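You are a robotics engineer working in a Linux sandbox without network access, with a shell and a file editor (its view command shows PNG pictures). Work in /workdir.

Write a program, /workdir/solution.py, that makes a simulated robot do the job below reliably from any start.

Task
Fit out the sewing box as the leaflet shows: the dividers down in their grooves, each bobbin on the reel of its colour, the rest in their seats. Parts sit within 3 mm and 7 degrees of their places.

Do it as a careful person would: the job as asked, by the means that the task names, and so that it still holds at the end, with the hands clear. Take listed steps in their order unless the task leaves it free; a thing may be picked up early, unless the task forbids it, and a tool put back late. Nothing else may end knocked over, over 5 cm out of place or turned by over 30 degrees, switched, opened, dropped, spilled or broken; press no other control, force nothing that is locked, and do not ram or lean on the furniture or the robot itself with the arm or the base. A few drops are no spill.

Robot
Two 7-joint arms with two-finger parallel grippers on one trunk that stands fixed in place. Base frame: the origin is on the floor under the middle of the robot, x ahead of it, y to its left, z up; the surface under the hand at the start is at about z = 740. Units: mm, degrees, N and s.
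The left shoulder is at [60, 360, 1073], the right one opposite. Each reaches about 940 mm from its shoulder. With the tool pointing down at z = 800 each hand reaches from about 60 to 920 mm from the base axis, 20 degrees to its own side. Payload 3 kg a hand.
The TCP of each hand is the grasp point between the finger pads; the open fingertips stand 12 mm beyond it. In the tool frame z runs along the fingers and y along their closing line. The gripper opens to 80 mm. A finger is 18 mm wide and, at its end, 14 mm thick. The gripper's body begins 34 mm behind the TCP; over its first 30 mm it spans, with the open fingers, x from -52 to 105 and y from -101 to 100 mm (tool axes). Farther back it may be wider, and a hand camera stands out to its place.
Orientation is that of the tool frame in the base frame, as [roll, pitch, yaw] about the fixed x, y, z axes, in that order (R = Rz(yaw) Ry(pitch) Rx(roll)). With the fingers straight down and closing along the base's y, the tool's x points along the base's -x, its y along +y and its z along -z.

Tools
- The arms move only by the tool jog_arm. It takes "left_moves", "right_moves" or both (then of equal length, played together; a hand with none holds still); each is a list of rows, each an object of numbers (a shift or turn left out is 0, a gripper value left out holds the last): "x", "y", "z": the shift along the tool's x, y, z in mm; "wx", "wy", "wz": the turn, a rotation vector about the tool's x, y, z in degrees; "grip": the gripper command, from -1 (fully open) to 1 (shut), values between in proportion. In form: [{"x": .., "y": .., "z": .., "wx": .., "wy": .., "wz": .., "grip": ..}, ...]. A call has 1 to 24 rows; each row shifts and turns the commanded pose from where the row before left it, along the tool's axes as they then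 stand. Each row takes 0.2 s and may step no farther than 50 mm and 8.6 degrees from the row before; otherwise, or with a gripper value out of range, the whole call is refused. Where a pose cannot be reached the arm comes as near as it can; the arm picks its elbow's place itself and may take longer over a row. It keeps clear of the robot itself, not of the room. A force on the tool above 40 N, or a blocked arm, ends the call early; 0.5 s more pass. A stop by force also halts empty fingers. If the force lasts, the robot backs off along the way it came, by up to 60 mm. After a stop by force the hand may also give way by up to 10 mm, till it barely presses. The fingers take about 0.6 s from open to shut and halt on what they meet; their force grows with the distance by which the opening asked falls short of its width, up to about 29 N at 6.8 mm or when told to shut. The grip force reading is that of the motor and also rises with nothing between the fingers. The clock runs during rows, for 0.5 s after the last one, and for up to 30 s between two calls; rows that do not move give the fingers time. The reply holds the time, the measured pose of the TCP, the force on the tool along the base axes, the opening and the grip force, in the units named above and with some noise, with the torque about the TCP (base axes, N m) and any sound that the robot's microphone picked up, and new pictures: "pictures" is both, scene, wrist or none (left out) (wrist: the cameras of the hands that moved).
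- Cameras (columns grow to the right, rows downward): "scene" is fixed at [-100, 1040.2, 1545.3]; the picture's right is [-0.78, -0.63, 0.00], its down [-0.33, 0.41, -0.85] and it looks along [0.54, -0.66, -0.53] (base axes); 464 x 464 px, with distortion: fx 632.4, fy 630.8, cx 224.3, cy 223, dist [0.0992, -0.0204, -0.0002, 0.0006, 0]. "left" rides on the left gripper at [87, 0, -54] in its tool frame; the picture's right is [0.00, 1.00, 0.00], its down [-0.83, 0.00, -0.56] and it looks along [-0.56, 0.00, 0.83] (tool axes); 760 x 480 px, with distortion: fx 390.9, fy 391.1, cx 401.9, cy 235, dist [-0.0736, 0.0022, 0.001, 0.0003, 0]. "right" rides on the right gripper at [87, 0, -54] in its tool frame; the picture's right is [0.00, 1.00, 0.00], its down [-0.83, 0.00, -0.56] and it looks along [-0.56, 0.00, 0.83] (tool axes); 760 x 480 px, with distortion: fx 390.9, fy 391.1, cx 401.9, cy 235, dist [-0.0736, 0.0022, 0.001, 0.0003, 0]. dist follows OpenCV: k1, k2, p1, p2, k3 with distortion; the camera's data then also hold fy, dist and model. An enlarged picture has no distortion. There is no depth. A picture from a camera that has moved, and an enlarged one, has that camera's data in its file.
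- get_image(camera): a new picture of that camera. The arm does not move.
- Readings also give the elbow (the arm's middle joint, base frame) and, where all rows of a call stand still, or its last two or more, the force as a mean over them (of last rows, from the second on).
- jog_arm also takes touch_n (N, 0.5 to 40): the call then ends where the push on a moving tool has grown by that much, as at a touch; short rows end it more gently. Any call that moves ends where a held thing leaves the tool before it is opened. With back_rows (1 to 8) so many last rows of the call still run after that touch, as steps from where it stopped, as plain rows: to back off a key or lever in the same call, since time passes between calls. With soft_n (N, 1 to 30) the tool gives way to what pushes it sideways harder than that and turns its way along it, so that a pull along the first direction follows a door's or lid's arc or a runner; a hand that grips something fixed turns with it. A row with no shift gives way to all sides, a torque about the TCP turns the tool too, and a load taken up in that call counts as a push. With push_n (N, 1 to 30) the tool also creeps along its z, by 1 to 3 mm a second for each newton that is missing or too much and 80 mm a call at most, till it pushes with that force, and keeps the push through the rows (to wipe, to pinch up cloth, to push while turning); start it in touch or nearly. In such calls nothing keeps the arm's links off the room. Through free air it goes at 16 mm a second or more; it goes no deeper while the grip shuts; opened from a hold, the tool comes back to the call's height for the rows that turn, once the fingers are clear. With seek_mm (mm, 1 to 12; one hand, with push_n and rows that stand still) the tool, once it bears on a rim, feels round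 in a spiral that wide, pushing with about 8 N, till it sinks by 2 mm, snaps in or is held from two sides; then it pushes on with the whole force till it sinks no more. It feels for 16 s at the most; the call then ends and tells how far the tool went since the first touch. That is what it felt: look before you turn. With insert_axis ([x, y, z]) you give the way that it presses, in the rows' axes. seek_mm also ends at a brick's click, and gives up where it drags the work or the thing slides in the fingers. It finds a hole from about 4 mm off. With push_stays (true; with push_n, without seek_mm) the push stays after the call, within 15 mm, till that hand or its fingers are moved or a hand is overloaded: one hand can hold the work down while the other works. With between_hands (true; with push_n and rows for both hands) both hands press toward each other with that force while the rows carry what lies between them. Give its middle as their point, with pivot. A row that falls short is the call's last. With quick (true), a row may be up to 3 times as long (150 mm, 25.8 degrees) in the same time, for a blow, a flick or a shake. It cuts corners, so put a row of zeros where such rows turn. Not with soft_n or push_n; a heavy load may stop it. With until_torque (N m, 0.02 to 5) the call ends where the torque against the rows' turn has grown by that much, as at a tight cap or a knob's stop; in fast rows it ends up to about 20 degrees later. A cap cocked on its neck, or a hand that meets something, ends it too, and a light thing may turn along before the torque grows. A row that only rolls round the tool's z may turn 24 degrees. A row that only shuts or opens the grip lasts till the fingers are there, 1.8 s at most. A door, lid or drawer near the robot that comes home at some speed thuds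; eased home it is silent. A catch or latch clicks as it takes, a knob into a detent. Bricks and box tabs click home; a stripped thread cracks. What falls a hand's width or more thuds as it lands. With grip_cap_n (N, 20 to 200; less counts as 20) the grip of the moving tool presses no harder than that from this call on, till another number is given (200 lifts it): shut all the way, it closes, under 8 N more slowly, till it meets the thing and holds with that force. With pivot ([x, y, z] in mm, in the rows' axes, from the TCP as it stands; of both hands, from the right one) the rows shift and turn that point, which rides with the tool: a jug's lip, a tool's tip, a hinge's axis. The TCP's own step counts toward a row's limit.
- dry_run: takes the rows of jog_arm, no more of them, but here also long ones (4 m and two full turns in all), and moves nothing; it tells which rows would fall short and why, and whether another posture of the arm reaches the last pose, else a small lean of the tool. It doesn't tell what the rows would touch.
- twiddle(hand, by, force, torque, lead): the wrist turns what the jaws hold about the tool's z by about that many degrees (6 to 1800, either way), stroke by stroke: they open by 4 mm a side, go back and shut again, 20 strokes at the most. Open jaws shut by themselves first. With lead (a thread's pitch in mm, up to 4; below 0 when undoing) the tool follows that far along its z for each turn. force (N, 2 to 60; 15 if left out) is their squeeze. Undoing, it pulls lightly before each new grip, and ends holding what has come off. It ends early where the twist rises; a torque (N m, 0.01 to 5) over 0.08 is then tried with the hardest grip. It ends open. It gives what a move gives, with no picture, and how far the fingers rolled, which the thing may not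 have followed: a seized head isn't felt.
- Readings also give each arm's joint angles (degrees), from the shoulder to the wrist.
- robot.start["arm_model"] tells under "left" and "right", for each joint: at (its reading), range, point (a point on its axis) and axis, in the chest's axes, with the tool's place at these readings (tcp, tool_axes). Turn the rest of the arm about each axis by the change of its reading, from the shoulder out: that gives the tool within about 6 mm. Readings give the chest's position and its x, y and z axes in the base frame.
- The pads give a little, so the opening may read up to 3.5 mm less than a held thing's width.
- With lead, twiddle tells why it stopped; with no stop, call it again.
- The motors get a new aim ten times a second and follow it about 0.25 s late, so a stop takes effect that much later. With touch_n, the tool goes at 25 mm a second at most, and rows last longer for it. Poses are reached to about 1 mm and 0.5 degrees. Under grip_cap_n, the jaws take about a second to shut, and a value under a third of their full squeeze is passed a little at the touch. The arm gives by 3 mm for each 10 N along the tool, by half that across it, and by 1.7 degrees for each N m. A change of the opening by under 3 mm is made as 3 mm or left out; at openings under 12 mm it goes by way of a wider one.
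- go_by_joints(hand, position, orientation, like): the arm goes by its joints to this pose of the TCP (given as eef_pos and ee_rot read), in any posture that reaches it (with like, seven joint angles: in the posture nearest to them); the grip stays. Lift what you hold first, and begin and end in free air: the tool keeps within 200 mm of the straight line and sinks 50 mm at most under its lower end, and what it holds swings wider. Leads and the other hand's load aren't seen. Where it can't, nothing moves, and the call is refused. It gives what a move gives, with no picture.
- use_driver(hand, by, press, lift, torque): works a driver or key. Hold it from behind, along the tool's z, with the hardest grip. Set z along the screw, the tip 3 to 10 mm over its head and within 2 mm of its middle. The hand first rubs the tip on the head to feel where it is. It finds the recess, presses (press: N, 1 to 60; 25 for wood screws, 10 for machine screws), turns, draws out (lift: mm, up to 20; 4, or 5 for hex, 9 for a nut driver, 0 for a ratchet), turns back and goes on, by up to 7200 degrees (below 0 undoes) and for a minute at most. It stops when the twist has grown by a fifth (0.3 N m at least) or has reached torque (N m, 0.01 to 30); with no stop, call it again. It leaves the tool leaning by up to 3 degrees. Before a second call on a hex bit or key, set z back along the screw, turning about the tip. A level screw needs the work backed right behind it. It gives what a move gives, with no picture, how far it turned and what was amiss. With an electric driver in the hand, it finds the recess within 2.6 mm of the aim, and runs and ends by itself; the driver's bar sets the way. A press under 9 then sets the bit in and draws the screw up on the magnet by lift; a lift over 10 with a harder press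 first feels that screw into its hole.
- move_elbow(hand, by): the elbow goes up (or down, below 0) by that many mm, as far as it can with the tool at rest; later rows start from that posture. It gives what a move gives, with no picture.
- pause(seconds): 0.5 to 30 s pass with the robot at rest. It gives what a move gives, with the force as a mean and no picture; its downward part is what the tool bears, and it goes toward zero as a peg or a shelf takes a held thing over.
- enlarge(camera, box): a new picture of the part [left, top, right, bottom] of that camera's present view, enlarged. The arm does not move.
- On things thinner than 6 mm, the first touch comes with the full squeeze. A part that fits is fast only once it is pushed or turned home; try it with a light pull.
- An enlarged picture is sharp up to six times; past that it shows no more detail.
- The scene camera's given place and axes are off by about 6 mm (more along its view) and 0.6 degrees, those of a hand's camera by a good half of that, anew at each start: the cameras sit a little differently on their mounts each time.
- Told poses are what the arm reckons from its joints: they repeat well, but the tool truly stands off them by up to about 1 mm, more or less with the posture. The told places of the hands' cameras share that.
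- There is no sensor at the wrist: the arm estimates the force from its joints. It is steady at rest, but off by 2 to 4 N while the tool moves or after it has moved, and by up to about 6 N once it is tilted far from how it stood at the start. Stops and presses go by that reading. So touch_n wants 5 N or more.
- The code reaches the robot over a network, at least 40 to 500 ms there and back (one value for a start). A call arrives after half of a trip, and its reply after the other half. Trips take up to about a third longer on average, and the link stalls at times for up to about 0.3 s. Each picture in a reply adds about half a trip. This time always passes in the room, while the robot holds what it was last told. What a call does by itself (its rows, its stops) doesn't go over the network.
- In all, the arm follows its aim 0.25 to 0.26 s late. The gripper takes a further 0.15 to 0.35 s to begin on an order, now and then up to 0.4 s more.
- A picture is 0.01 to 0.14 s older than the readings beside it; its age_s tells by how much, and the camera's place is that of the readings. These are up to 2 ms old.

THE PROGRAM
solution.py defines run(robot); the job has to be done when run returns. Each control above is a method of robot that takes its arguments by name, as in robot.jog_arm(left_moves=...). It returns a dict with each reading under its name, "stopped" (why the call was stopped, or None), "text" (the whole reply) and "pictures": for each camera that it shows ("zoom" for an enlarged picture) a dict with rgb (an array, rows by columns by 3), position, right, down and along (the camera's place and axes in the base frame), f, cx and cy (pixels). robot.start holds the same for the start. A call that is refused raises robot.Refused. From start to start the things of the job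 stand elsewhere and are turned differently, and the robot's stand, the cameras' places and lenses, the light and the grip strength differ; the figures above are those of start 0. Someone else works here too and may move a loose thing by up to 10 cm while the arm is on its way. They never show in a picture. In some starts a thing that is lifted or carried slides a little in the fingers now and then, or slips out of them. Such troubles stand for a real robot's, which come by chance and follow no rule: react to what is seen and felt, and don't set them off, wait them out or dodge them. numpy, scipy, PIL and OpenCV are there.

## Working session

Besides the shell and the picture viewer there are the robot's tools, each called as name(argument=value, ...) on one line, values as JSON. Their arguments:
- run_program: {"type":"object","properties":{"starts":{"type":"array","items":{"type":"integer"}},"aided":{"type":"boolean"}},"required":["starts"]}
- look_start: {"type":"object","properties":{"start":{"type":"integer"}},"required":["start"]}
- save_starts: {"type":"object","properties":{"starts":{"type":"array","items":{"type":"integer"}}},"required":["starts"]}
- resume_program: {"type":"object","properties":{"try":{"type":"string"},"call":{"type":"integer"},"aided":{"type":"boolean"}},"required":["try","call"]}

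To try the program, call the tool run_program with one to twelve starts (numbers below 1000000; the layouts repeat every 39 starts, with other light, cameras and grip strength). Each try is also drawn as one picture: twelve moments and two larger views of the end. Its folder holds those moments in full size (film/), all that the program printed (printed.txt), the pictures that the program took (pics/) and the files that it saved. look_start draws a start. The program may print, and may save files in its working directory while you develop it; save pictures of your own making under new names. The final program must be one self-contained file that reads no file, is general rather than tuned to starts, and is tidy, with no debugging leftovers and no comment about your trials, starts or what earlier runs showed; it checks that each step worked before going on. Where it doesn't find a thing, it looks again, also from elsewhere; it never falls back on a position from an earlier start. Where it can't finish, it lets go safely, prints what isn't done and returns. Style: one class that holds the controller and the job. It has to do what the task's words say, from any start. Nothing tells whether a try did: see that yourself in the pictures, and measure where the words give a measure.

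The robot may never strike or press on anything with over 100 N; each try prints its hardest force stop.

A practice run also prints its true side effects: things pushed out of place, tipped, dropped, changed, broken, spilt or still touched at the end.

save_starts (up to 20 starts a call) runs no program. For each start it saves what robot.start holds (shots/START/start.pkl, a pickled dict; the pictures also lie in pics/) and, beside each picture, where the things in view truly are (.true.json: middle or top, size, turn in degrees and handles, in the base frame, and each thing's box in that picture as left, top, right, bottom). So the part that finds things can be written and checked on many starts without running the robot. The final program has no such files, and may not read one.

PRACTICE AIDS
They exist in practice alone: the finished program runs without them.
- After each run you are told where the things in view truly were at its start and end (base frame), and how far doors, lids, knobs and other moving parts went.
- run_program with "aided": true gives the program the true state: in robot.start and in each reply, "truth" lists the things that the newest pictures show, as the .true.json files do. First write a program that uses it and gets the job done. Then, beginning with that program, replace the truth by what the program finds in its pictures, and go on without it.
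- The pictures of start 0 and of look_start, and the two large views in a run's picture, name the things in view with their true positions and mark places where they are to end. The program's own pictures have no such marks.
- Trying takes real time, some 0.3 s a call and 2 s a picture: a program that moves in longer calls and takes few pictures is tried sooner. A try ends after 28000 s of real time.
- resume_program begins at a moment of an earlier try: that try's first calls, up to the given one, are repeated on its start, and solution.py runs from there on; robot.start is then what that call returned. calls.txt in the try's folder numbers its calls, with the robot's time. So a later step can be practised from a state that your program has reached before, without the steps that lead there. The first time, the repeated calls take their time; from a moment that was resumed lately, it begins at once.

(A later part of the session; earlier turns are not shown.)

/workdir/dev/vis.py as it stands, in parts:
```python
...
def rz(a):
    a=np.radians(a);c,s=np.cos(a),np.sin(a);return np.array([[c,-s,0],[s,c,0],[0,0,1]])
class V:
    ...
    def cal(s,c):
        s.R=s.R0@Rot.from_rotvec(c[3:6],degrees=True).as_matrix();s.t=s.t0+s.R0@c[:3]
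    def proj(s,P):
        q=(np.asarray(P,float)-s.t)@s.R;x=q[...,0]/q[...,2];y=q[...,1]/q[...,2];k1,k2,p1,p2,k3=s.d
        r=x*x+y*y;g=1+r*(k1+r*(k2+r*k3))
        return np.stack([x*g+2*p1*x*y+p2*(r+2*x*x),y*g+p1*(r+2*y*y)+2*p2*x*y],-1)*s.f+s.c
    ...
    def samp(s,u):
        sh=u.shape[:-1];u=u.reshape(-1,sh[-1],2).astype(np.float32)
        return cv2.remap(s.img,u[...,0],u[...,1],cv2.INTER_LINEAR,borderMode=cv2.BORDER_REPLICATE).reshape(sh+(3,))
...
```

View /workdir/pics/a.png

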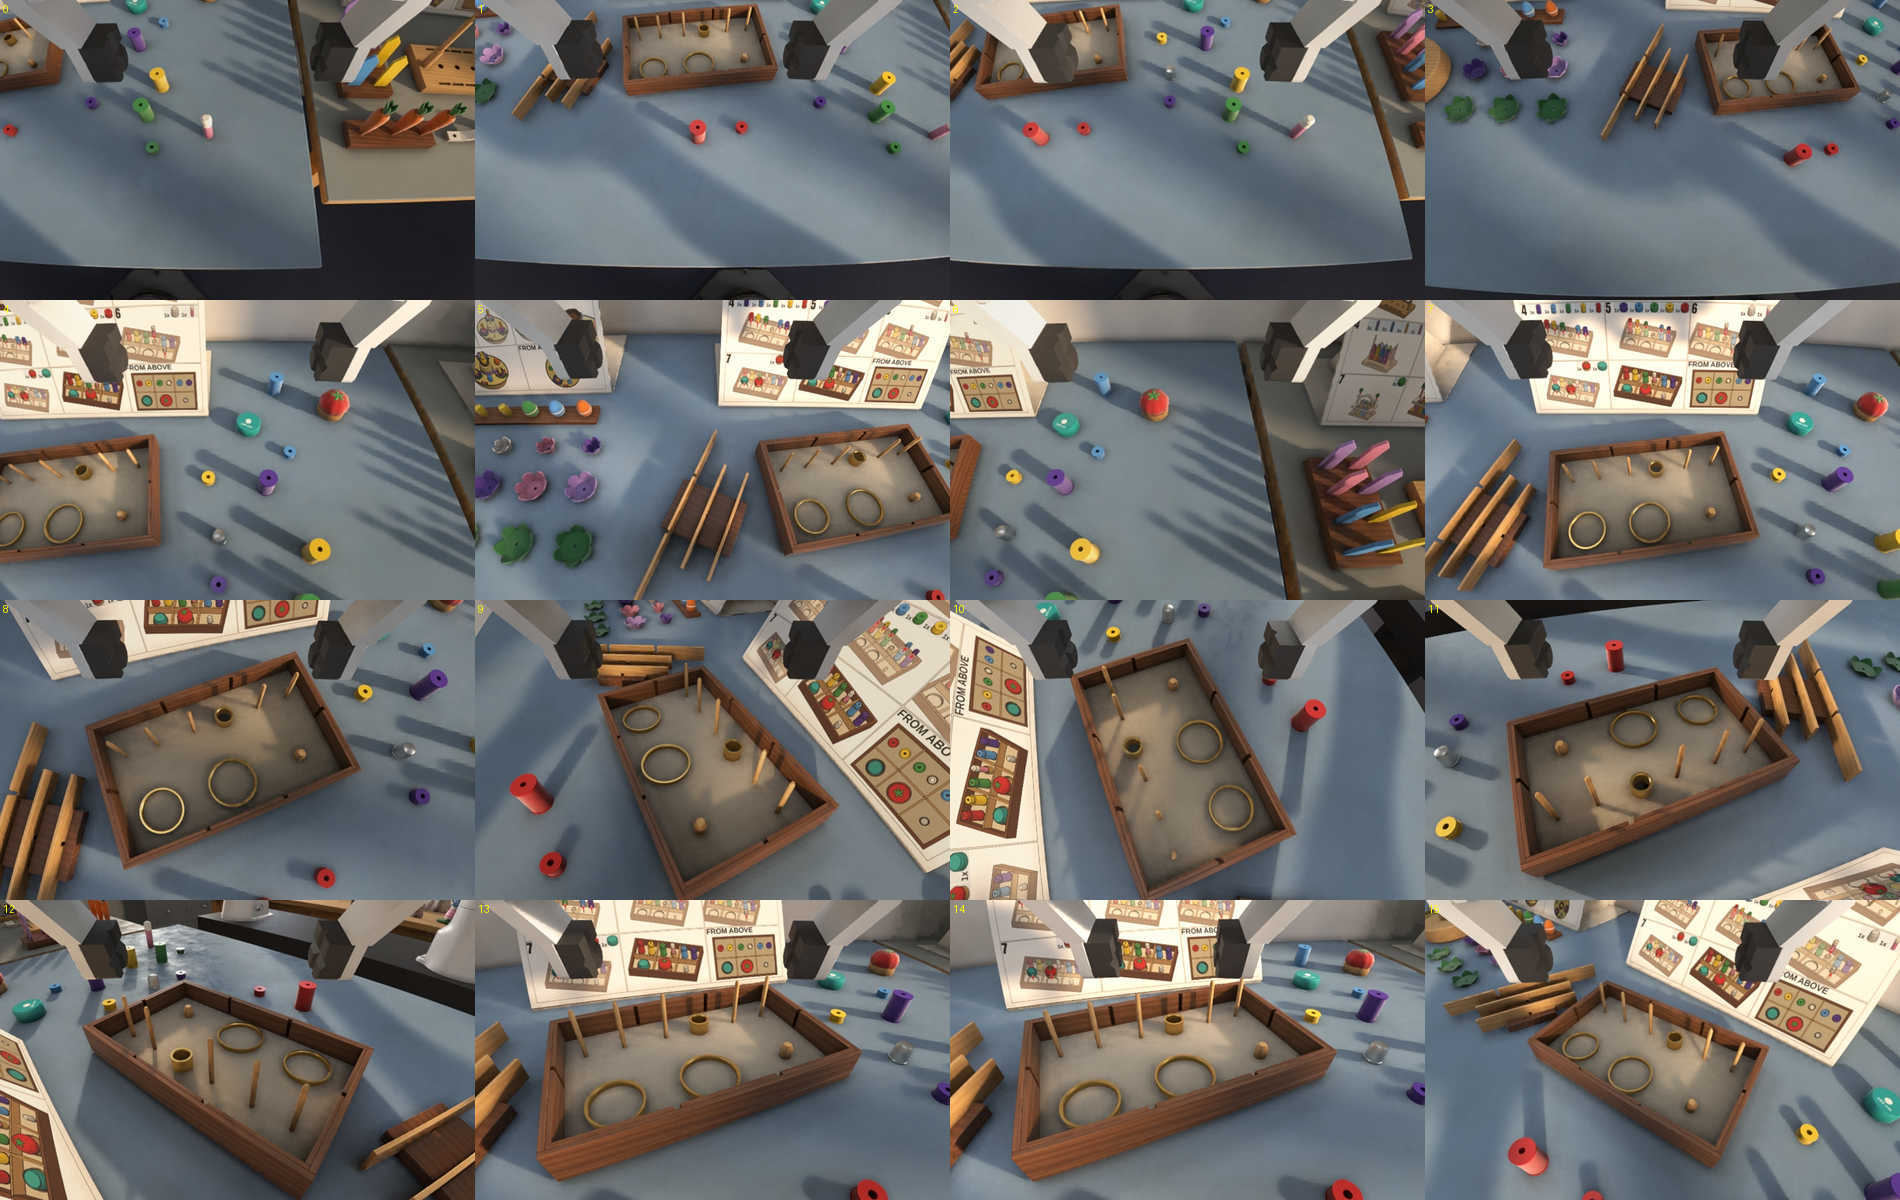

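```bash
cd /workdir; cat > dev/cal.py <<'E'
import sys;sys.path.insert(0,'/workdir/dev')
from vis import *
allt=pickle.load(open('/workdir/allt.pkl','rb'))
M=np.array([[0,1,0],[-.827,0,-.5622],[-.5622,0,.827]]).T;u_,_,vt_=np.linalg.svd(M);M=u_@vt_
def load(d,k,tcp=True):
    h,p,r=pickle.load(open(f'{d}/p{k:02d}.pkl','rb'));v=V(p);v.h=h;v.r=r;v.tcp=np.array(r[h+'_eef_pos']);v.A=v.R0@M.T;v.w=r[h+'_width']
    if tcp: v.t0=v.tcp+v.A@[87,0,-54];v.t=v.t0
    return v
def sedges(v,P,T,W,L):
    u=v.proj(P);t=v.proj(P+T*0.1)-u;t/=np.linalg.norm(t,axis=1,keepdims=True);n=np.c_[-t[:,1],t[:,0]]
    o=np.arange(-L-1,L+1.01,0.5)
    c=sum(v.samp(u[:,None]+n[:,None]*o[None,:,None]+t[:,None]*a) for a in(-1.5,0,1.5))/3
    g=np.einsum('ijk,ik->ij',c[:,2:]-c[:,:-2],W);oo=o[1:-1];k=np.argmax(g[:,1:-1],1)+1;i=np.arange(len(P))
    a,b,cc=g[i,k-1],g[i,k],g[i,k+1];d=oo[k]+0.25*(a-cc)/np.minimum(a-2*b+cc,-1e-6)
    h,w=v.img.shape[:2]
    ok=(b>=a)&(b>=cc)&(b>2)&(u[:,0]>L+2)&(u[:,0]<w-L-3)&(u[:,1]>L+2)&(u[:,1]<h-L-3)&((P-v.t)@v.R[:,2]>0.5*np.linalg.norm(P-v.t,axis=1))
    return u+n*d[:,None],n,ok,b
G=dict(H=35,rho=.8,wx=131.2,wy=76.2,fl=9.1,p1=-109.2,p2=-68.1,p3=-20,p4=68.1,p5=109.2,py=40.1,pr=2.55,rb=0.5)
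def model(g,c):
    P=[];T=[];W=[];N=[]
    def line(a,b,n,w,name):
        s=np.linspace(.04,.96,n)[:,None];P.append(a+(b-a)*s);T.append(np.tile((b-a)/np.linalg.norm(b-a),(n,1)));W.append(np.tile(w,(n,1)));N.extend([name]*n)
    Z=np.array([0,0,1.])
    for o,half,ln,inn in[((1,0,0),140,85,g['wx']),((0,1,0),85,140,g['wy']),((-1,0,0),140,85,g['wx']),((0,-1,0),85,140,g['wy'])]:
        o=np.array(o,float);t=np.cross(Z,o);d=c@o;n=int(ln/4)
        def rnd(a,z,rho,sg):
            r=np.array([a-d,z-c[2]]);r/=np.linalg.norm(r);return o*(a-sg*rho*r[1])+Z*(z+sg*rho*r[0])
        m=rnd(half-g['rb'],g['rb'],g['rb'],1) if d>half else rnd(half-g['rho'],g['H']-g['rho'],g['rho'],1)
        line(m-t*ln,m+t*ln,n,[-1,0,.7],'out%d'%(d>half))
        m=o*inn+Z*g['fl'] if d<(131 if half>100 else 76) else rnd(inn+g['rho'],g['H']-g['rho'],g['rho'],-1)
        line(m-t*(ln-10),m+t*(ln-10),n,[.4,-1,0],'in%d'%(m[2]>20))
    for k in range(1,6):
        x,y,r=g[f'p{k}'],g['py'],g['pr'];d=np.array([c[0]-x,c[1]-y,0]);d/=np.linalg.norm(d);s=np.cross(Z,d)*r
        if np.hypot(c[0]-G[f'p{k}'],c[1]-40)>40:
            line(np.array([x,y,14])+s,np.array([x,y,60])+s,8,[-.8,0,1],'pin');line(np.array([x,y,60])-s,np.array([x,y,14])-s,8,[-.8,0,1],'pin')
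    return np.vstack(P),np.vstack(T),np.vstack(W),np.array(N)
def calib(s,tcp=True,geo=False):
    vs=[load(f'/workdir/runs/008_start{s}',k,tcp) for k in[8,9,10,11,12,13,15,16,17,18]]
    b=allt[s]['sewing box'];names=list(G);ng=len(names)
    x=np.r_[np.zeros(12),b['centre'][:2],740,b['yaw'],[G[n] for n in names],np.zeros(6*len(vs))].astype(float);x0=x.copy()
    pw=np.r_[[.05,.05,.05,.5,.5,.5]*2,0,0,1,0,[0.01 if geo else 1e3]*ng,[1.5,1.5,1.5,20,20,20]*len(vs)]
    def pr(x,i,c):
        v=vs[i];v.cal(x[(0 if v.h=='left' else 6):][:6]+x[16+ng+6*i:22+ng+6*i]);R=rz(x[15])
        if c is None: c=(v.t-x[12:15])@R
        P,T,W,N=model(dict(zip(names,x[16:])),c);return c,P@R.T+x[12:15],T@R.T,W,N
    for L in[9,6,4,3,2,1.5]:
        obs=[]
        for i,v in enumerate(vs):
            c,P,T,W,N=pr(x,i,None);u,n,ok,_=sedges(v,P,T,W,L);ok&=~((u[:,1]>335)&(abs(u[:,0]-395)>125));obs.append((c,u,n,ok,N))
        for it in range(2):
            H=np.diag(pw**2+1e-6);g=pw**2*(x-x0);rs=[]
            for i,(c,u,n,ok,N) in enumerate(obs):
                f=lambda x:((lambda P:vs[i].proj(P))(pr(x,i,c)[1])-u)
                res=lambda x:(f(x)*n).sum(1)[ok]
                idx=list(range(0 if vs[i].h=='left' else 6,6 if vs[i].h=='left' else 12))+list(range(12,16+(ng if geo and L<4 else 0)))+list(range(16+ng+6*i,22+ng+6*i))
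                r=res(x);J=np.stack([(res(x+np.eye(len(x))[j]*1e-3)-r)/1e-3 for j in idx],1);w=1/(1+(r/(L/4))**2)
                H[np.ix_(idx,idx)]+=J.T@(J*w[:,None]);g[idx]+=J.T@(w*r);rs.append(r)
            x-=np.linalg.solve(H,g)
    N=np.concatenate([o[4][o[3]] for o in obs]);r=np.concatenate(rs);e=x[16+ng:].reshape(-1,6)
    print(s,x[:12].round(2),(x[12:16]-x0[12:16]).round(2),'view',e[:,:3].std().round(2),e[:,3:].std().round(3),{str(n):(round(float(np.median(r[N==n])),2),round(float(np.median(abs(r[N==n]))),2)) for n in sorted(set(N))} if not geo else x[16:16+ng].round(2))
    return x
if __name__=='__main__':
    X={}
    for s in[0,4,9,10,14,20,24,25,26,27,29,32]:
        X[s]=calib(s,True,True)
    print(dict(zip(G,np.median([x[16:16+len(G)] for x in X.values()],0).round(2).tolist())))
    for s in[0,4,9,10]: calib(s,False,False);calib(s,True,False)
    pickle.dump(X,open('/workdir/dev/X.pkl','wb'))
E
time python3 dev/cal.py
```

```text
0 [ 2.21 -1.93  1.34 -0.51  0.26 -0.11 -1.5  -2.48 -1.23 -0.38 -0.15  0.18] [-0.28  0.3   0.63 -0.17] view 0.13 0.008 [  36.01    1.51  130.86   75.79   10.13 -109.07  -68.05  -19.95   68.05  109.04   40.07    2.5     0.82]
4 [-1.51  3.56  3.59 -0.03  0.    0.21  1.66  1.45 -3.05 -0.3   0.57  0.02] [-0.8   0.33  0.1   0.68] view 0.29 0.014 [  37.24    1.58  130.85   75.81   11.4  -108.94  -67.98  -19.92   68.15  109.09   40.1     2.49    2.64]
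9 [-0.77 -1.63 -7.21  0.11  0.66 -0.05 -2.17  0.01  0.6  -0.24 -0.02  0.17] [ 0.35  0.01  0.05 -0.36] view 0.12 0.008 [  38.13    1.78  130.76   75.84   12.28 -108.91  -67.93  -19.96   68.03  109.02   39.93    2.44    3.36]
10 [ 0.17 -3.   -0.92 -0.29 -0.16 -0.17 -3.85  0.59  4.33 -0.56 -0.22 -0.39] [-0.51  0.55  0.24  0.03] view 0.2 0.009 [  36.62    0.78  130.84   75.96   10.92 -108.74  -67.8   -19.7    68.36  109.24   39.96    2.59    1.66]
14 [-1.83 -1.43  0.73 -0.19 -0.26 -0.13 -2.49  0.48  1.25 -0.26  0.25 -0.03] [ 0.11  0.06  0.2  -0.05] view 0.29 0.016 [  38.06    1.19  130.72   75.8    12.27 -108.95  -67.98  -19.9    68.21  109.11   39.89    2.53    3.71]
20 [ 1.8   1.68  3.71  0.15 -0.17 -0.11 -0.23 -4.61  3.94 -0.76 -0.19  0.04] [ 0.03  0.21  0.25 -0.09] view 0.17 0.01 [  36.05   -0.8   131.12   76.01   11.18 -109.15  -68.11  -20.08   68.09  109.06   40.15    2.57    1.99]
24 [-2.46  0.45  0.42 -0.12 -0.16  0.01 -5.17  0.43  4.21 -0.04  0.38 -0.28] [ 0.28 -0.31  0.13 -0.22] view 0.16 0.009 [  38.25    1.48  130.7    75.82   12.34 -108.92  -67.92  -19.93   68.07  109.05   39.89    2.5     3.66]
25 [-0.12 -1.68  3.04 -0.06  0.13 -0.09 -4.24  2.88 -1.89 -0.13  0.08 -0.19] [ 0.26 -0.17  0.12  0.07] view 0.21 0.012 [  37.97    1.55  130.69   75.83   12.13 -108.99  -68.02  -19.99   68.15  109.1    39.91    2.5     3.29]
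26 [ 0.19  0.43  1.32 -0.23 -0.2   0.03  4.31  0.34  3.99 -0.12  0.06 -0.3 ] [ 0.   -0.36  0.49 -0.37] view 0.18 0.011 [  37.3     1.1   130.99   76.06   11.47 -109.14  -68.16  -20.14   67.95  108.9    40.11    2.46    2.72]
27 [ 2.77  1.49  5.35 -0.1   0.67  0.26 -0.32 -1.64  1.94 -0.06 -0.44 -0.26] [-0.84  0.33  0.17  0.34] view 0.21 0.009 [  37.56    1.09  130.81   75.9    11.86 -109.05  -68.1   -20.1    67.93  108.96   39.98    2.48    3.11]
29 [ 0.73  0.96 -0.92 -0.04 -0.02  0.01  3.29  2.49  4.85 -0.08 -0.18 -0.14] [-0.45 -0.71  0.43  0.14] view 0.17 0.013 [  36.95    1.12  130.69   75.83   11.23 -108.92  -68.07  -20.04   67.94  108.88   39.97    2.55    2.55]
32 [ 2.41 -3.07  4.1  -0.29  0.34 -0.16  0.99  1.34  0.14  0.24 -0.07  0.1 ] [ 0.41 -0.71  0.26  0.21] view 0.16 0.015 [  36.91    1.14  130.93   75.91   11.26 -109.1   -68.12  -20.03   68.11  109.14   40.02    2.48    2.18]
{'H': 37.27, 'rho': 1.16, 'wx': 130.83, 'wy': 75.83, 'fl': 11.43, 'p1': -108.97, 'p2': -68.03, 'p3': -19.98, 'p4': 68.08, 'p5': 109.05, 'py': 39.97, 'pr': 2.5, 'rb': 2.68}
0 [ 2.13 -1.98  0.48 -0.5   0.28 -0.11 -0.44 -3.31 -1.48 -0.4  -0.15  0.17] [-1.22  0.67  1.08 -0.17] view 0.3 0.01 {'in0': (0.04, 0.1), 'in1': (0.29, 0.35), 'out0': (-0.07, 0.18), 'out1': (-0.31, 0.34), 'pin': (0.07, 0.16)}
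0 [ 2.1  -2.12  1.37 -0.5   0.28 -0.11 -1.5  -2.87 -1.09 -0.39 -0.14  0.18] [-0.3   0.29  0.88 -0.17] view 0.16 0.008 {'in0': (0.04, 0.1), 'in1': (0.35, 0.37), 'out0': (-0.06, 0.18), 'out1': (-0.31, 0.35), 'pin': (0.07, 0.17)}
4 [-1.65  3.    3.33 -0.02  0.03  0.2   0.54  0.06 -3.32 -0.28  0.61  0.03] [-0.58 -0.63  1.22  0.7 ] view 0.4 0.018 {'in0': (0.02, 0.11), 'in1': (0.27, 0.35), 'out0': (-0.02, 0.18), 'out1': (-0.25, 0.46), 'pin': (0.07, 0.17)}
4 [-1.6   2.98  4.08 -0.02  0.02  0.21  1.7   0.92 -2.63 -0.27  0.58  0.04] [-0.82  0.42  0.99  0.68] view 0.32 0.014 {'in0': (0.02, 0.11), 'in1': (0.26, 0.34), 'out0': (-0.02, 0.18), 'out1': (-0.24, 0.45), 'pin': (0.07, 0.16)}
9 [-0.36 -2.3  -7.09  0.15  0.59  0.05 -2.91 -1.71  0.94 -0.23 -0.07  0.27] [ 0.84 -0.79  1.43 -0.47] view 0.42 0.015 {'in0': (-0.01, 0.12), 'in1': (0.37, 0.4), 'out0': (-0.0, 0.18), 'out1': (-0.29, 0.34), 'pin': (0.1, 0.23)}
9 [-0.46 -2.49 -6.22  0.13  0.6   0.03 -1.9  -1.17  1.46 -0.23 -0.06  0.25] [ 0.22  0.07  1.13 -0.45] view 0.21 0.01 {'in0': (-0.01, 0.12), 'in1': (0.33, 0.36), 'out0': (-0.0, 0.17), 'out1': (-0.36, 0.42), 'pin': (0.1, 0.23)}
10 [ 0.28 -3.61 -0.85 -0.3  -0.23 -0.09 -4.86 -0.61  4.52 -0.57 -0.28 -0.33] [ 0.11 -0.39  1.02 -0.08] view 0.33 0.015 {'in0': (0.05, 0.13), 'in1': (0.66, 0.76), 'out0': (-0.05, 0.16), 'out1': (-0.23, 0.25), 'pin': (-0.07, 0.28)}
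10 [ 0.5  -3.6  -0.18 -0.3  -0.23 -0.09 -3.35 -0.35  4.95 -0.59 -0.29 -0.34] [-0.65  0.47  0.83 -0.07] view 0.24 0.013 {'in0': (0.05, 0.13), 'in1': (0.63, 0.7), 'out0': (-0.05, 0.15), 'out1': (-0.26, 0.28), 'pin': (-0.07, 0.28)}
real	0m34.282s
user	0m34.163s
sys	0m0.232s
```

```bash
cd /workdir; python3 - <<'E'
import sys;sys.path.insert(0,'/workdir/dev')
from cal import *
from PIL import Image,ImageDraw
im=Image.new('RGB',(1800,780))
v=load('runs/008_start27',10);w=load('runs/008_start27',0)
for i,(a,x0) in enumerate([(v,130),(v,520)]):
    c=Image.fromarray(a.rgb[340:470,x0:x0+150]).resize((900,780),Image.BICUBIC).point(lambda q:int(255*(q/255)**.7));d=ImageDraw.Draw(c)
    for x in range(0,150,10): d.line([(x*6+3,0),(x*6+3,8)],fill='yellow');d.text((x*6+3,8),str(x0+x),fill='yellow')
    for y in range(0,130,10): d.line([(0,y*6+3),(8,y*6+3)],fill='yellow');d.text((10,y*6),str(340+y),fill='yellow')
    im.paste(c,(900*i,0))
im.save('pics/a.png')
E
```

```text
(no output)
```

View /workdir/pics/a.png

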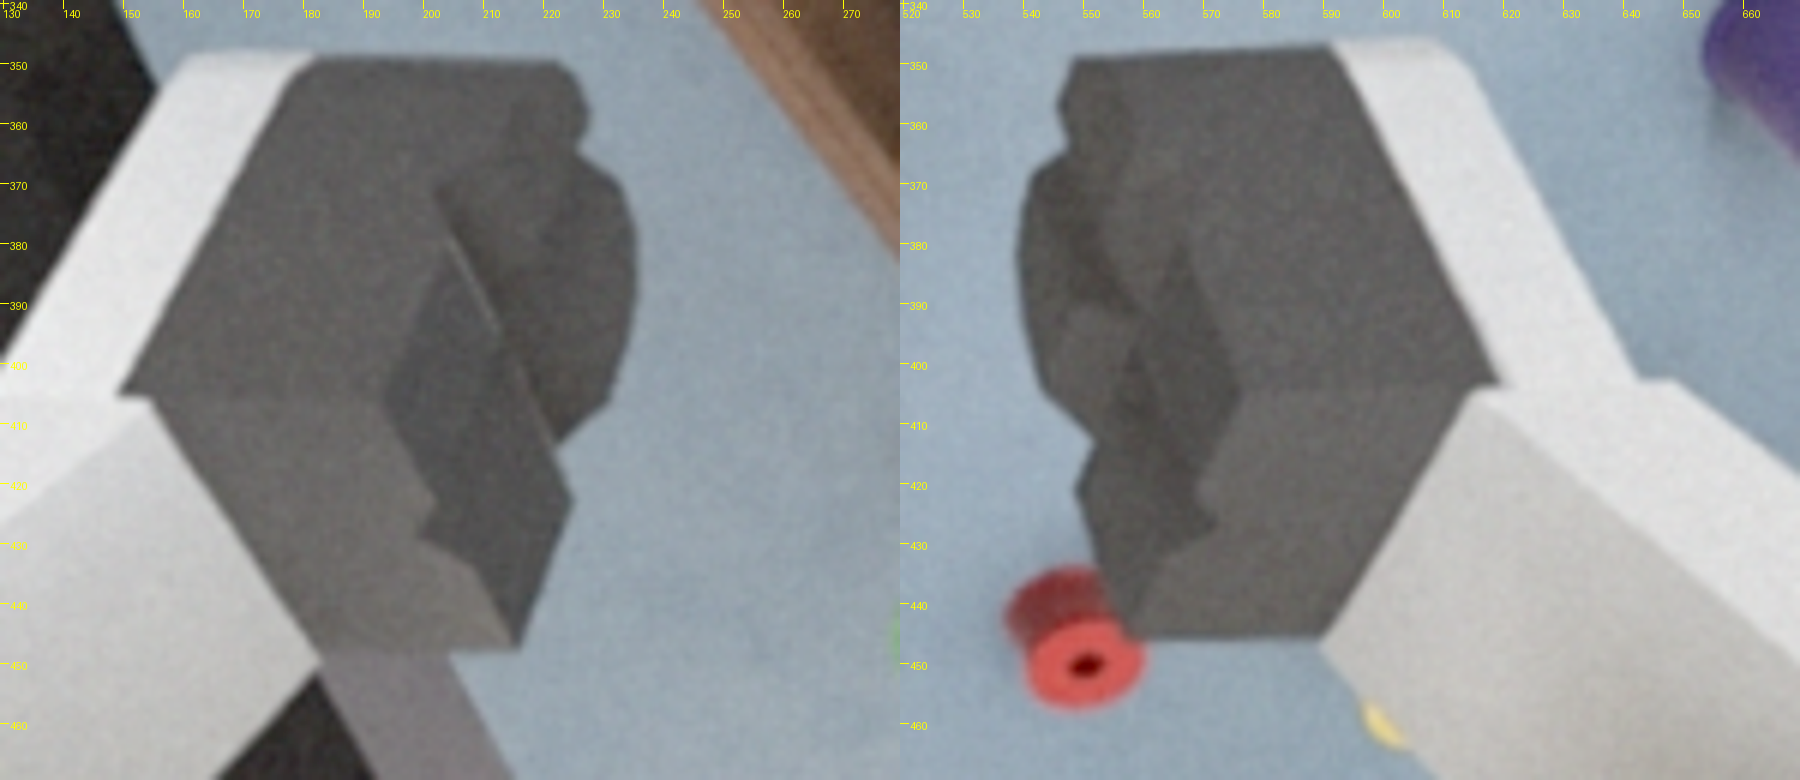

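```bash
cd /workdir; cat > dev/fing.py <<'E'
import sys;sys.path.insert(0,'/workdir/dev')
import cal
from cal import *
cal.G.update(H=35.6,rho=1.1,wx=130.9,wy=75.9,fl=9.7,p1=-109,p2=-68,p3=-20,p4=68,p5=109,py=40,pr=2.5,rb=1.0)
SS=[0,4,9,10,14,20,24,25,26,27,29,32]
X={s:calib(s) for s in SS}
v=load('/workdir/runs/008_start27',10);v.cal(X[27][:6])
def tool(v,u,x):
    r=v.ray(np.array(u,float))@v.A;t=(v.t-v.tcp)@v.A;return t+r*(x-t[0])/r[0]
for n,u,x in[('a',(178,349),9),('a',(591,346.5),9),('b',(149,405),9),('b',(620,403),9),('c',(154,406),9),('d',(182,449),-9),('d',(589,446),-9)]: print(n,tool(v,u,x))
def fm(q,w):
    xa,ya,za,xb,yb,zb,yc,xd,yd,zd=q;P=[];T=[];s=np.linspace(.15,.85,6)[:,None]
    L=[((xa,1,za),(xa,ya,za)),((xa,ya,za),(xb,yb,zb)),((xb,yc,zb),(xd,yd,zd)),((xd,yd,zd),(xd,1,zd))]
    for sg in(1,-1):
        for a,b in L:
            a=(np.array(a)+[0,w/2,0])*[1,sg,1];b=(np.array(b)+[0,w/2,0])*[1,sg,1]
            if sg>0:a,b=b,a
            P.append(a+(b-a)*s);T.append(np.tile((b-a)/np.linalg.norm(b-a),(6,1)))
    return np.vstack(P),np.vstack(T)
a=tool(v,(178,349),9);b=tool(v,(149,405),9);c=tool(v,(154,406),9);d=tool(v,(182,449),-9)
q=np.array([9,-a[1]-40,a[2],9,-b[1]-40,b[2],-c[1]-40,-9,-d[1]-40,d[2]])
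V_=[]
for s in SS:
    for k in[10,11,14,16,17,19]:
        v=load(f'/workdir/runs/008_start{s}',k);v.cal(X[s][:6] if v.h=='left' else X[s][6:12]);v.g=SS.index(s)*2+(v.h=='right');V_.append(v)
x=np.r_[q,np.zeros(72)]
for L in[7,4,2]:
    obs=[]
    for v in V_:
        P,T=fm(x[:10],v.w);P=P+x[10+3*v.g:13+3*v.g];obs.append(sedges(v,P@v.A.T+v.tcp,T@v.A.T,np.ones((len(P),3))/3,L))
    def res(x): return np.r_[np.concatenate([((v.proj((fm(x[:10],v.w)[0]+x[10+3*v.g:13+3*v.g])@v.A.T+v.tcp)-o[0])*o[1]).sum(1)[o[2]] for v,o in zip(V_,obs)]),x[10:]*.3]
    x,r=gn(res,x,L/4,2,72);print(L,len(r),np.median(abs(r)),x[:10])
print(x[10:].reshape(-1,6).round(2)); print(x[10:].reshape(-1,3).std(0))
print(np.mean([X[s][14] for s in SS]))
E
python3 dev/fing.py | cut -c1-250
```

```text
0 [ 2.17 -1.81  1.47 -0.48  0.27 -0.1  -1.44 -2.38 -1.01 -0.35 -0.16  0.18] [-0.26  0.33  0.71 -0.18] view 0.14 0.008 {'in0': (-0.05, 0.1), 'in1': (0.13, 0.2), 'out0': (0.04, 0.16), 'out1': (-0.13, 0.21), 'pin': (0.01, 0.14)}
4 [-1.69  3.38  4.19  0.03  0.04  0.18  1.46  1.26 -2.48 -0.25  0.61  0.  ] [-0.79  0.41  0.77  0.72] view 0.31 0.016 {'in0': (-0.07, 0.12), 'in1': (0.08, 0.22), 'out0': (0.08, 0.18), 'out1': (-0.04, 0.29), 'pin': (0.02, 0.15)}
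9 [-0.48 -2.1  -6.17  0.17  0.6   0.03 -1.88 -0.63  1.61 -0.18 -0.07  0.25] [ 0.28  0.05  0.92 -0.45] view 0.17 0.008 {'in0': (-0.1, 0.13), 'in1': (0.12, 0.21), 'out0': (0.08, 0.18), 'out1': (-0.11, 0.27), 'pin': (0.05, 0.19)}
10 [ 0.42 -3.36 -0.2  -0.28 -0.21 -0.09 -3.49 -0.03  5.04 -0.57 -0.28 -0.34] [-0.56  0.47  0.66 -0.06] view 0.22 0.011 {'in0': (-0.04, 0.11), 'in1': (0.37, 0.48), 'out0': (0.02, 0.14), 'out1': (-0.13, 0.24), 'pin': (-0.13, 0.29)}
14 [-1.71 -2.24  1.91 -0.19 -0.28 -0.09 -2.22 -0.57  2.35 -0.27  0.21  0.  ] [ 0.04  0.07  1.14 -0.1 ] view 0.33 0.016 {'in0': (-0.01, 0.11), 'in1': (0.25, 0.44), 'out0': (0.01, 0.16), 'out1': (-0.12, 0.17), 'pin': (-0.06, 0.24)}
20 [ 1.82  0.99  4.65  0.11 -0.18 -0.08 -0.07 -5.47  5.01 -0.82 -0.22  0.05] [ 0.04  0.17  0.92 -0.11] view 0.21 0.011 {'in0': (-0.06, 0.13), 'in1': (0.16, 0.31), 'out0': (0.03, 0.15), 'out1': (-0.02, 0.18), 'pin': (-0.09, 0.23)}
24 [-2.2  -0.21  1.52 -0.09 -0.22  0.08 -4.88 -0.57  5.26 -0.03  0.34 -0.21] [ 0.19 -0.29  1.12 -0.3 ] view 0.22 0.009 {'in0': (-0.03, 0.09), 'in1': (0.21, 0.28), 'out0': (0.02, 0.15), 'out1': (-0.13, 0.23), 'pin': (-0.01, 0.15)}
25 [-0.01 -2.17  4.03 -0.01  0.11 -0.05 -4.18  2.09 -0.9  -0.11  0.07 -0.16] [ 0.19 -0.14  0.97  0.03] view 0.25 0.012 {'in0': (-0.06, 0.12), 'in1': (0.17, 0.27), 'out0': (0.06, 0.2), 'out1': (-0.12, 0.21), 'pin': (0.01, 0.21)}
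26 [ 0.15  0.23  2.22 -0.16 -0.2   0.02  4.06  0.12  4.91 -0.05  0.11 -0.3 ] [-0.03 -0.25  1.19 -0.34] view 0.22 0.014 {'in0': (-0.09, 0.12), 'in1': (0.02, 0.14), 'out0': (0.1, 0.2), 'out1': (-0.13, 0.31), 'pin': (0.03, 0.16)}
27 [ 2.52  0.88  6.46 -0.07  0.73  0.16 -0.62 -2.54  2.93 -0.06 -0.37 -0.36] [-0.91  0.38  0.87  0.46] view 0.2 0.01 {'in0': (-0.07, 0.11), 'in1': (0.06, 0.27), 'out0': (0.03, 0.16), 'out1': (-0.08, 0.25), 'pin': (0.04, 0.13)}
29 [ 0.73  0.58 -0.35 -0.02 -0.02  0.04  3.3   1.79  5.41 -0.1  -0.18 -0.11] [-0.49 -0.64  0.97  0.12] view 0.21 0.015 {'in0': (-0.02, 0.1), 'in1': (0.2, 0.34), 'out0': (0.0, 0.2), 'out1': (-0.11, 0.2), 'pin': (-0.07, 0.18)}
32 [ 2.38 -3.3   4.8  -0.24  0.34 -0.17  0.89  1.06  0.92  0.28 -0.06  0.08] [ 0.42 -0.7   0.85  0.22] view 0.19 0.014 {'in0': (-0.09, 0.13), 'in1': (0.04, 0.23), 'out0': (0.13, 0.25), 'out1': (-0.02, 0.23), 'pin': (0.03, 0.17)}
a [  9.    -49.907  10.887]
a [ 9.    49.077 11.097]
b [  9.    -49.657  -4.046]
b [ 9.    49.363 -4.109]
c [  9.    -48.451  -4.232]
d [ -9.    -48.578  -4.24 ]
d [-9.    48.056 -4.051]
7 3478 0.1699211860865399 [ 8.943  9.469 11.383  9.239  9.338 -4.185  8.018 -7.699  7.993 -4.227]
4 3476 0.1595049751975895 [ 8.921  9.467 11.413  9.239  9.339 -4.198  8.004 -7.676  8.    -4.23 ]
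2 3439 0.15610302759799854 [ 8.929  9.463 11.406  9.234  9.343 -4.211  7.993 -7.689  8.008 -4.22 ]
[[-0.2   0.07 -0.04  0.37 -0.19  0.23]
 [-0.18 -0.35 -0.66  0.9   0.4   0.4 ]
 [-0.44  0.3   0.13  0.07 -0.05 -0.04]
 [-0.29  0.1  -0.1   0.35  0.32  0.56]
 [-0.24  0.26  0.2  -0.26  0.29 -0.3 ]
 [-0.17 -0.11 -0.05  0.22  0.19  0.24]
 [-0.21  0.09 -0.11  0.37  0.04 -0.23]
 [-0.08  0.07  0.47 -0.04 -0.54  0.11]
 [-0.46 -0.14 -0.16  0.05  0.06 -0.09]
 [-0.02 -0.11 -0.37  0.01  0.36 -0.48]
 [-0.21  0.1  -0.13  0.49  0.03 -0.02]
 [-0.21 -0.01  0.22  0.17 -0.36  0.22]]
[0.314 0.233 0.288]
740.9232730455655
```

```bash
cd /workdir
cat > dev/prof.py <<'E'
import sys;sys.path.insert(0,'/workdir/dev')
from cal import *
from PIL import Image
X=pickle.load(open('/workdir/dev/X.pkl','rb'))[0]
L=open('/workdir/runs/006_start0/printed.txt').read().split('\n');vs={}
for l in L:
    if l.startswith(('left','right')): last=np.array(eval(re.findall(r'\[([^\]]*)\]',l)[1]))
    if l.startswith('snap'):
        k=int(l.split()[1]);h,p,r=pickle.load(open(f'/workdir/runs/006_start0/p{k:02d}.pkl','rb'));v=V(p);v.A=v.R0@M.T;v.t0=last+v.A@[87,0,-54];v.cal(X[:6] if h=='left' else X[6:12]);vs[k]=v
def circ(c,r,z,n=64):
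    a=np.linspace(0,2*np.pi,n);return np.c_[c[0]+r*np.cos(a),c[1]+r*np.sin(a),c[2]+z+0*a]
def side(k,c,size,name):
    # picture resampled onto the vertical plane through the axis, facing the camera
    v=vs[k];d=np.r_[(c-v.t)[:2],0];d/=np.linalg.norm(d);e=np.cross(d,[0,0,1]);return d,e
Bx=lambda p: rz(-35.17)@np.array(p,float)+[470.72,194.3,740]
def ctr(k,u,z): return np.r_[vs[k].onz(np.array(u,float),740+z)[:2],740]
def U(x,y): return (759-(x%475)*1.6,478-(y%300)*1.6)
th=tri([vs[13],vs[14],vs[19]],[U(226,1001),U(701,1021),U(1185,1307)]);cu=tri([vs[15],vs[16],vs[18]],[U(1175,1012),U(1645,1055),U(698,1304)]);print(th,cu)
items=[(10,ctr(10,U(722,684),40),[(13.5,0),(13.5,2),(12.5,2),(12.5,38),(13.5,40),(3.2,40)]),
(11,ctr(11,U(1214,731),12),[(10.5,0),(10.5,1.5),(9.7,1.5),(10.5,12),(3.2,12)]),
(12,ctr(12,U(1670,683),64),[(6.5,0),(7.5,1.5),(7.5,44),(9,44),(9,61),(5,64)]),
(13,np.r_[th[:2],740],[(9.5,0),(9.5,2),(9,2.5),(8.6,15),(7.3,21.5)]),
(14,np.r_[th[:2],740],[(9.5,0),(9.5,2),(9,2.5),(8.6,15),(7.3,21.5)]),
(15,np.r_[cu[:2],740],[(24,0),(25,1),(25,12),(27.5,30),(24,40),(14,48)]),
(16,np.r_[cu[:2],740],[(24,0),(25,1),(25,12),(27.5,30),(24,40),(14,48)]),
(17,ctr(17,U(225,1321),20),[(20,0),(22,2),(22,18),(20,20),(5,20)]),
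(5,Bx([20,40,0]),[(12,10),(12,26),(9.7,26),(8.2,24.5),(8.2,10)]),
(6,Bx([88,-39,0]),[(6.5,10),(6.5,20),(4,26)]),
(7,Bx([0,-39,0]),[(29,10),(29,15),(27.5,15),(26,13.5),(26,10)]),
(4,Bx([68,40,0]),[(2.5,50),(2.5,65),(1.3,68)])]
im=Image.new('RGB',(480*4,480*3))
for i,(k,c,pr) in enumerate(items):
    v=vs[k];a=v.rgb.copy()
    for r,z in pr:
        for u in v.proj(circ(c,r,z,48)): cv2.circle(a,(int(u[0]*16),int(u[1]*16)),14,(255,255,0),-1,cv2.LINE_AA,4)
    im.paste(Image.fromarray(a[:,140:620]).rotate(180),(480*(i%4),480*(i//4)))
im.save('/workdir/pics/a.png')
E
python3 dev/prof.py
```

```text
[701.99  -88.433 760.381] [587.114 -12.41  782.916]
```

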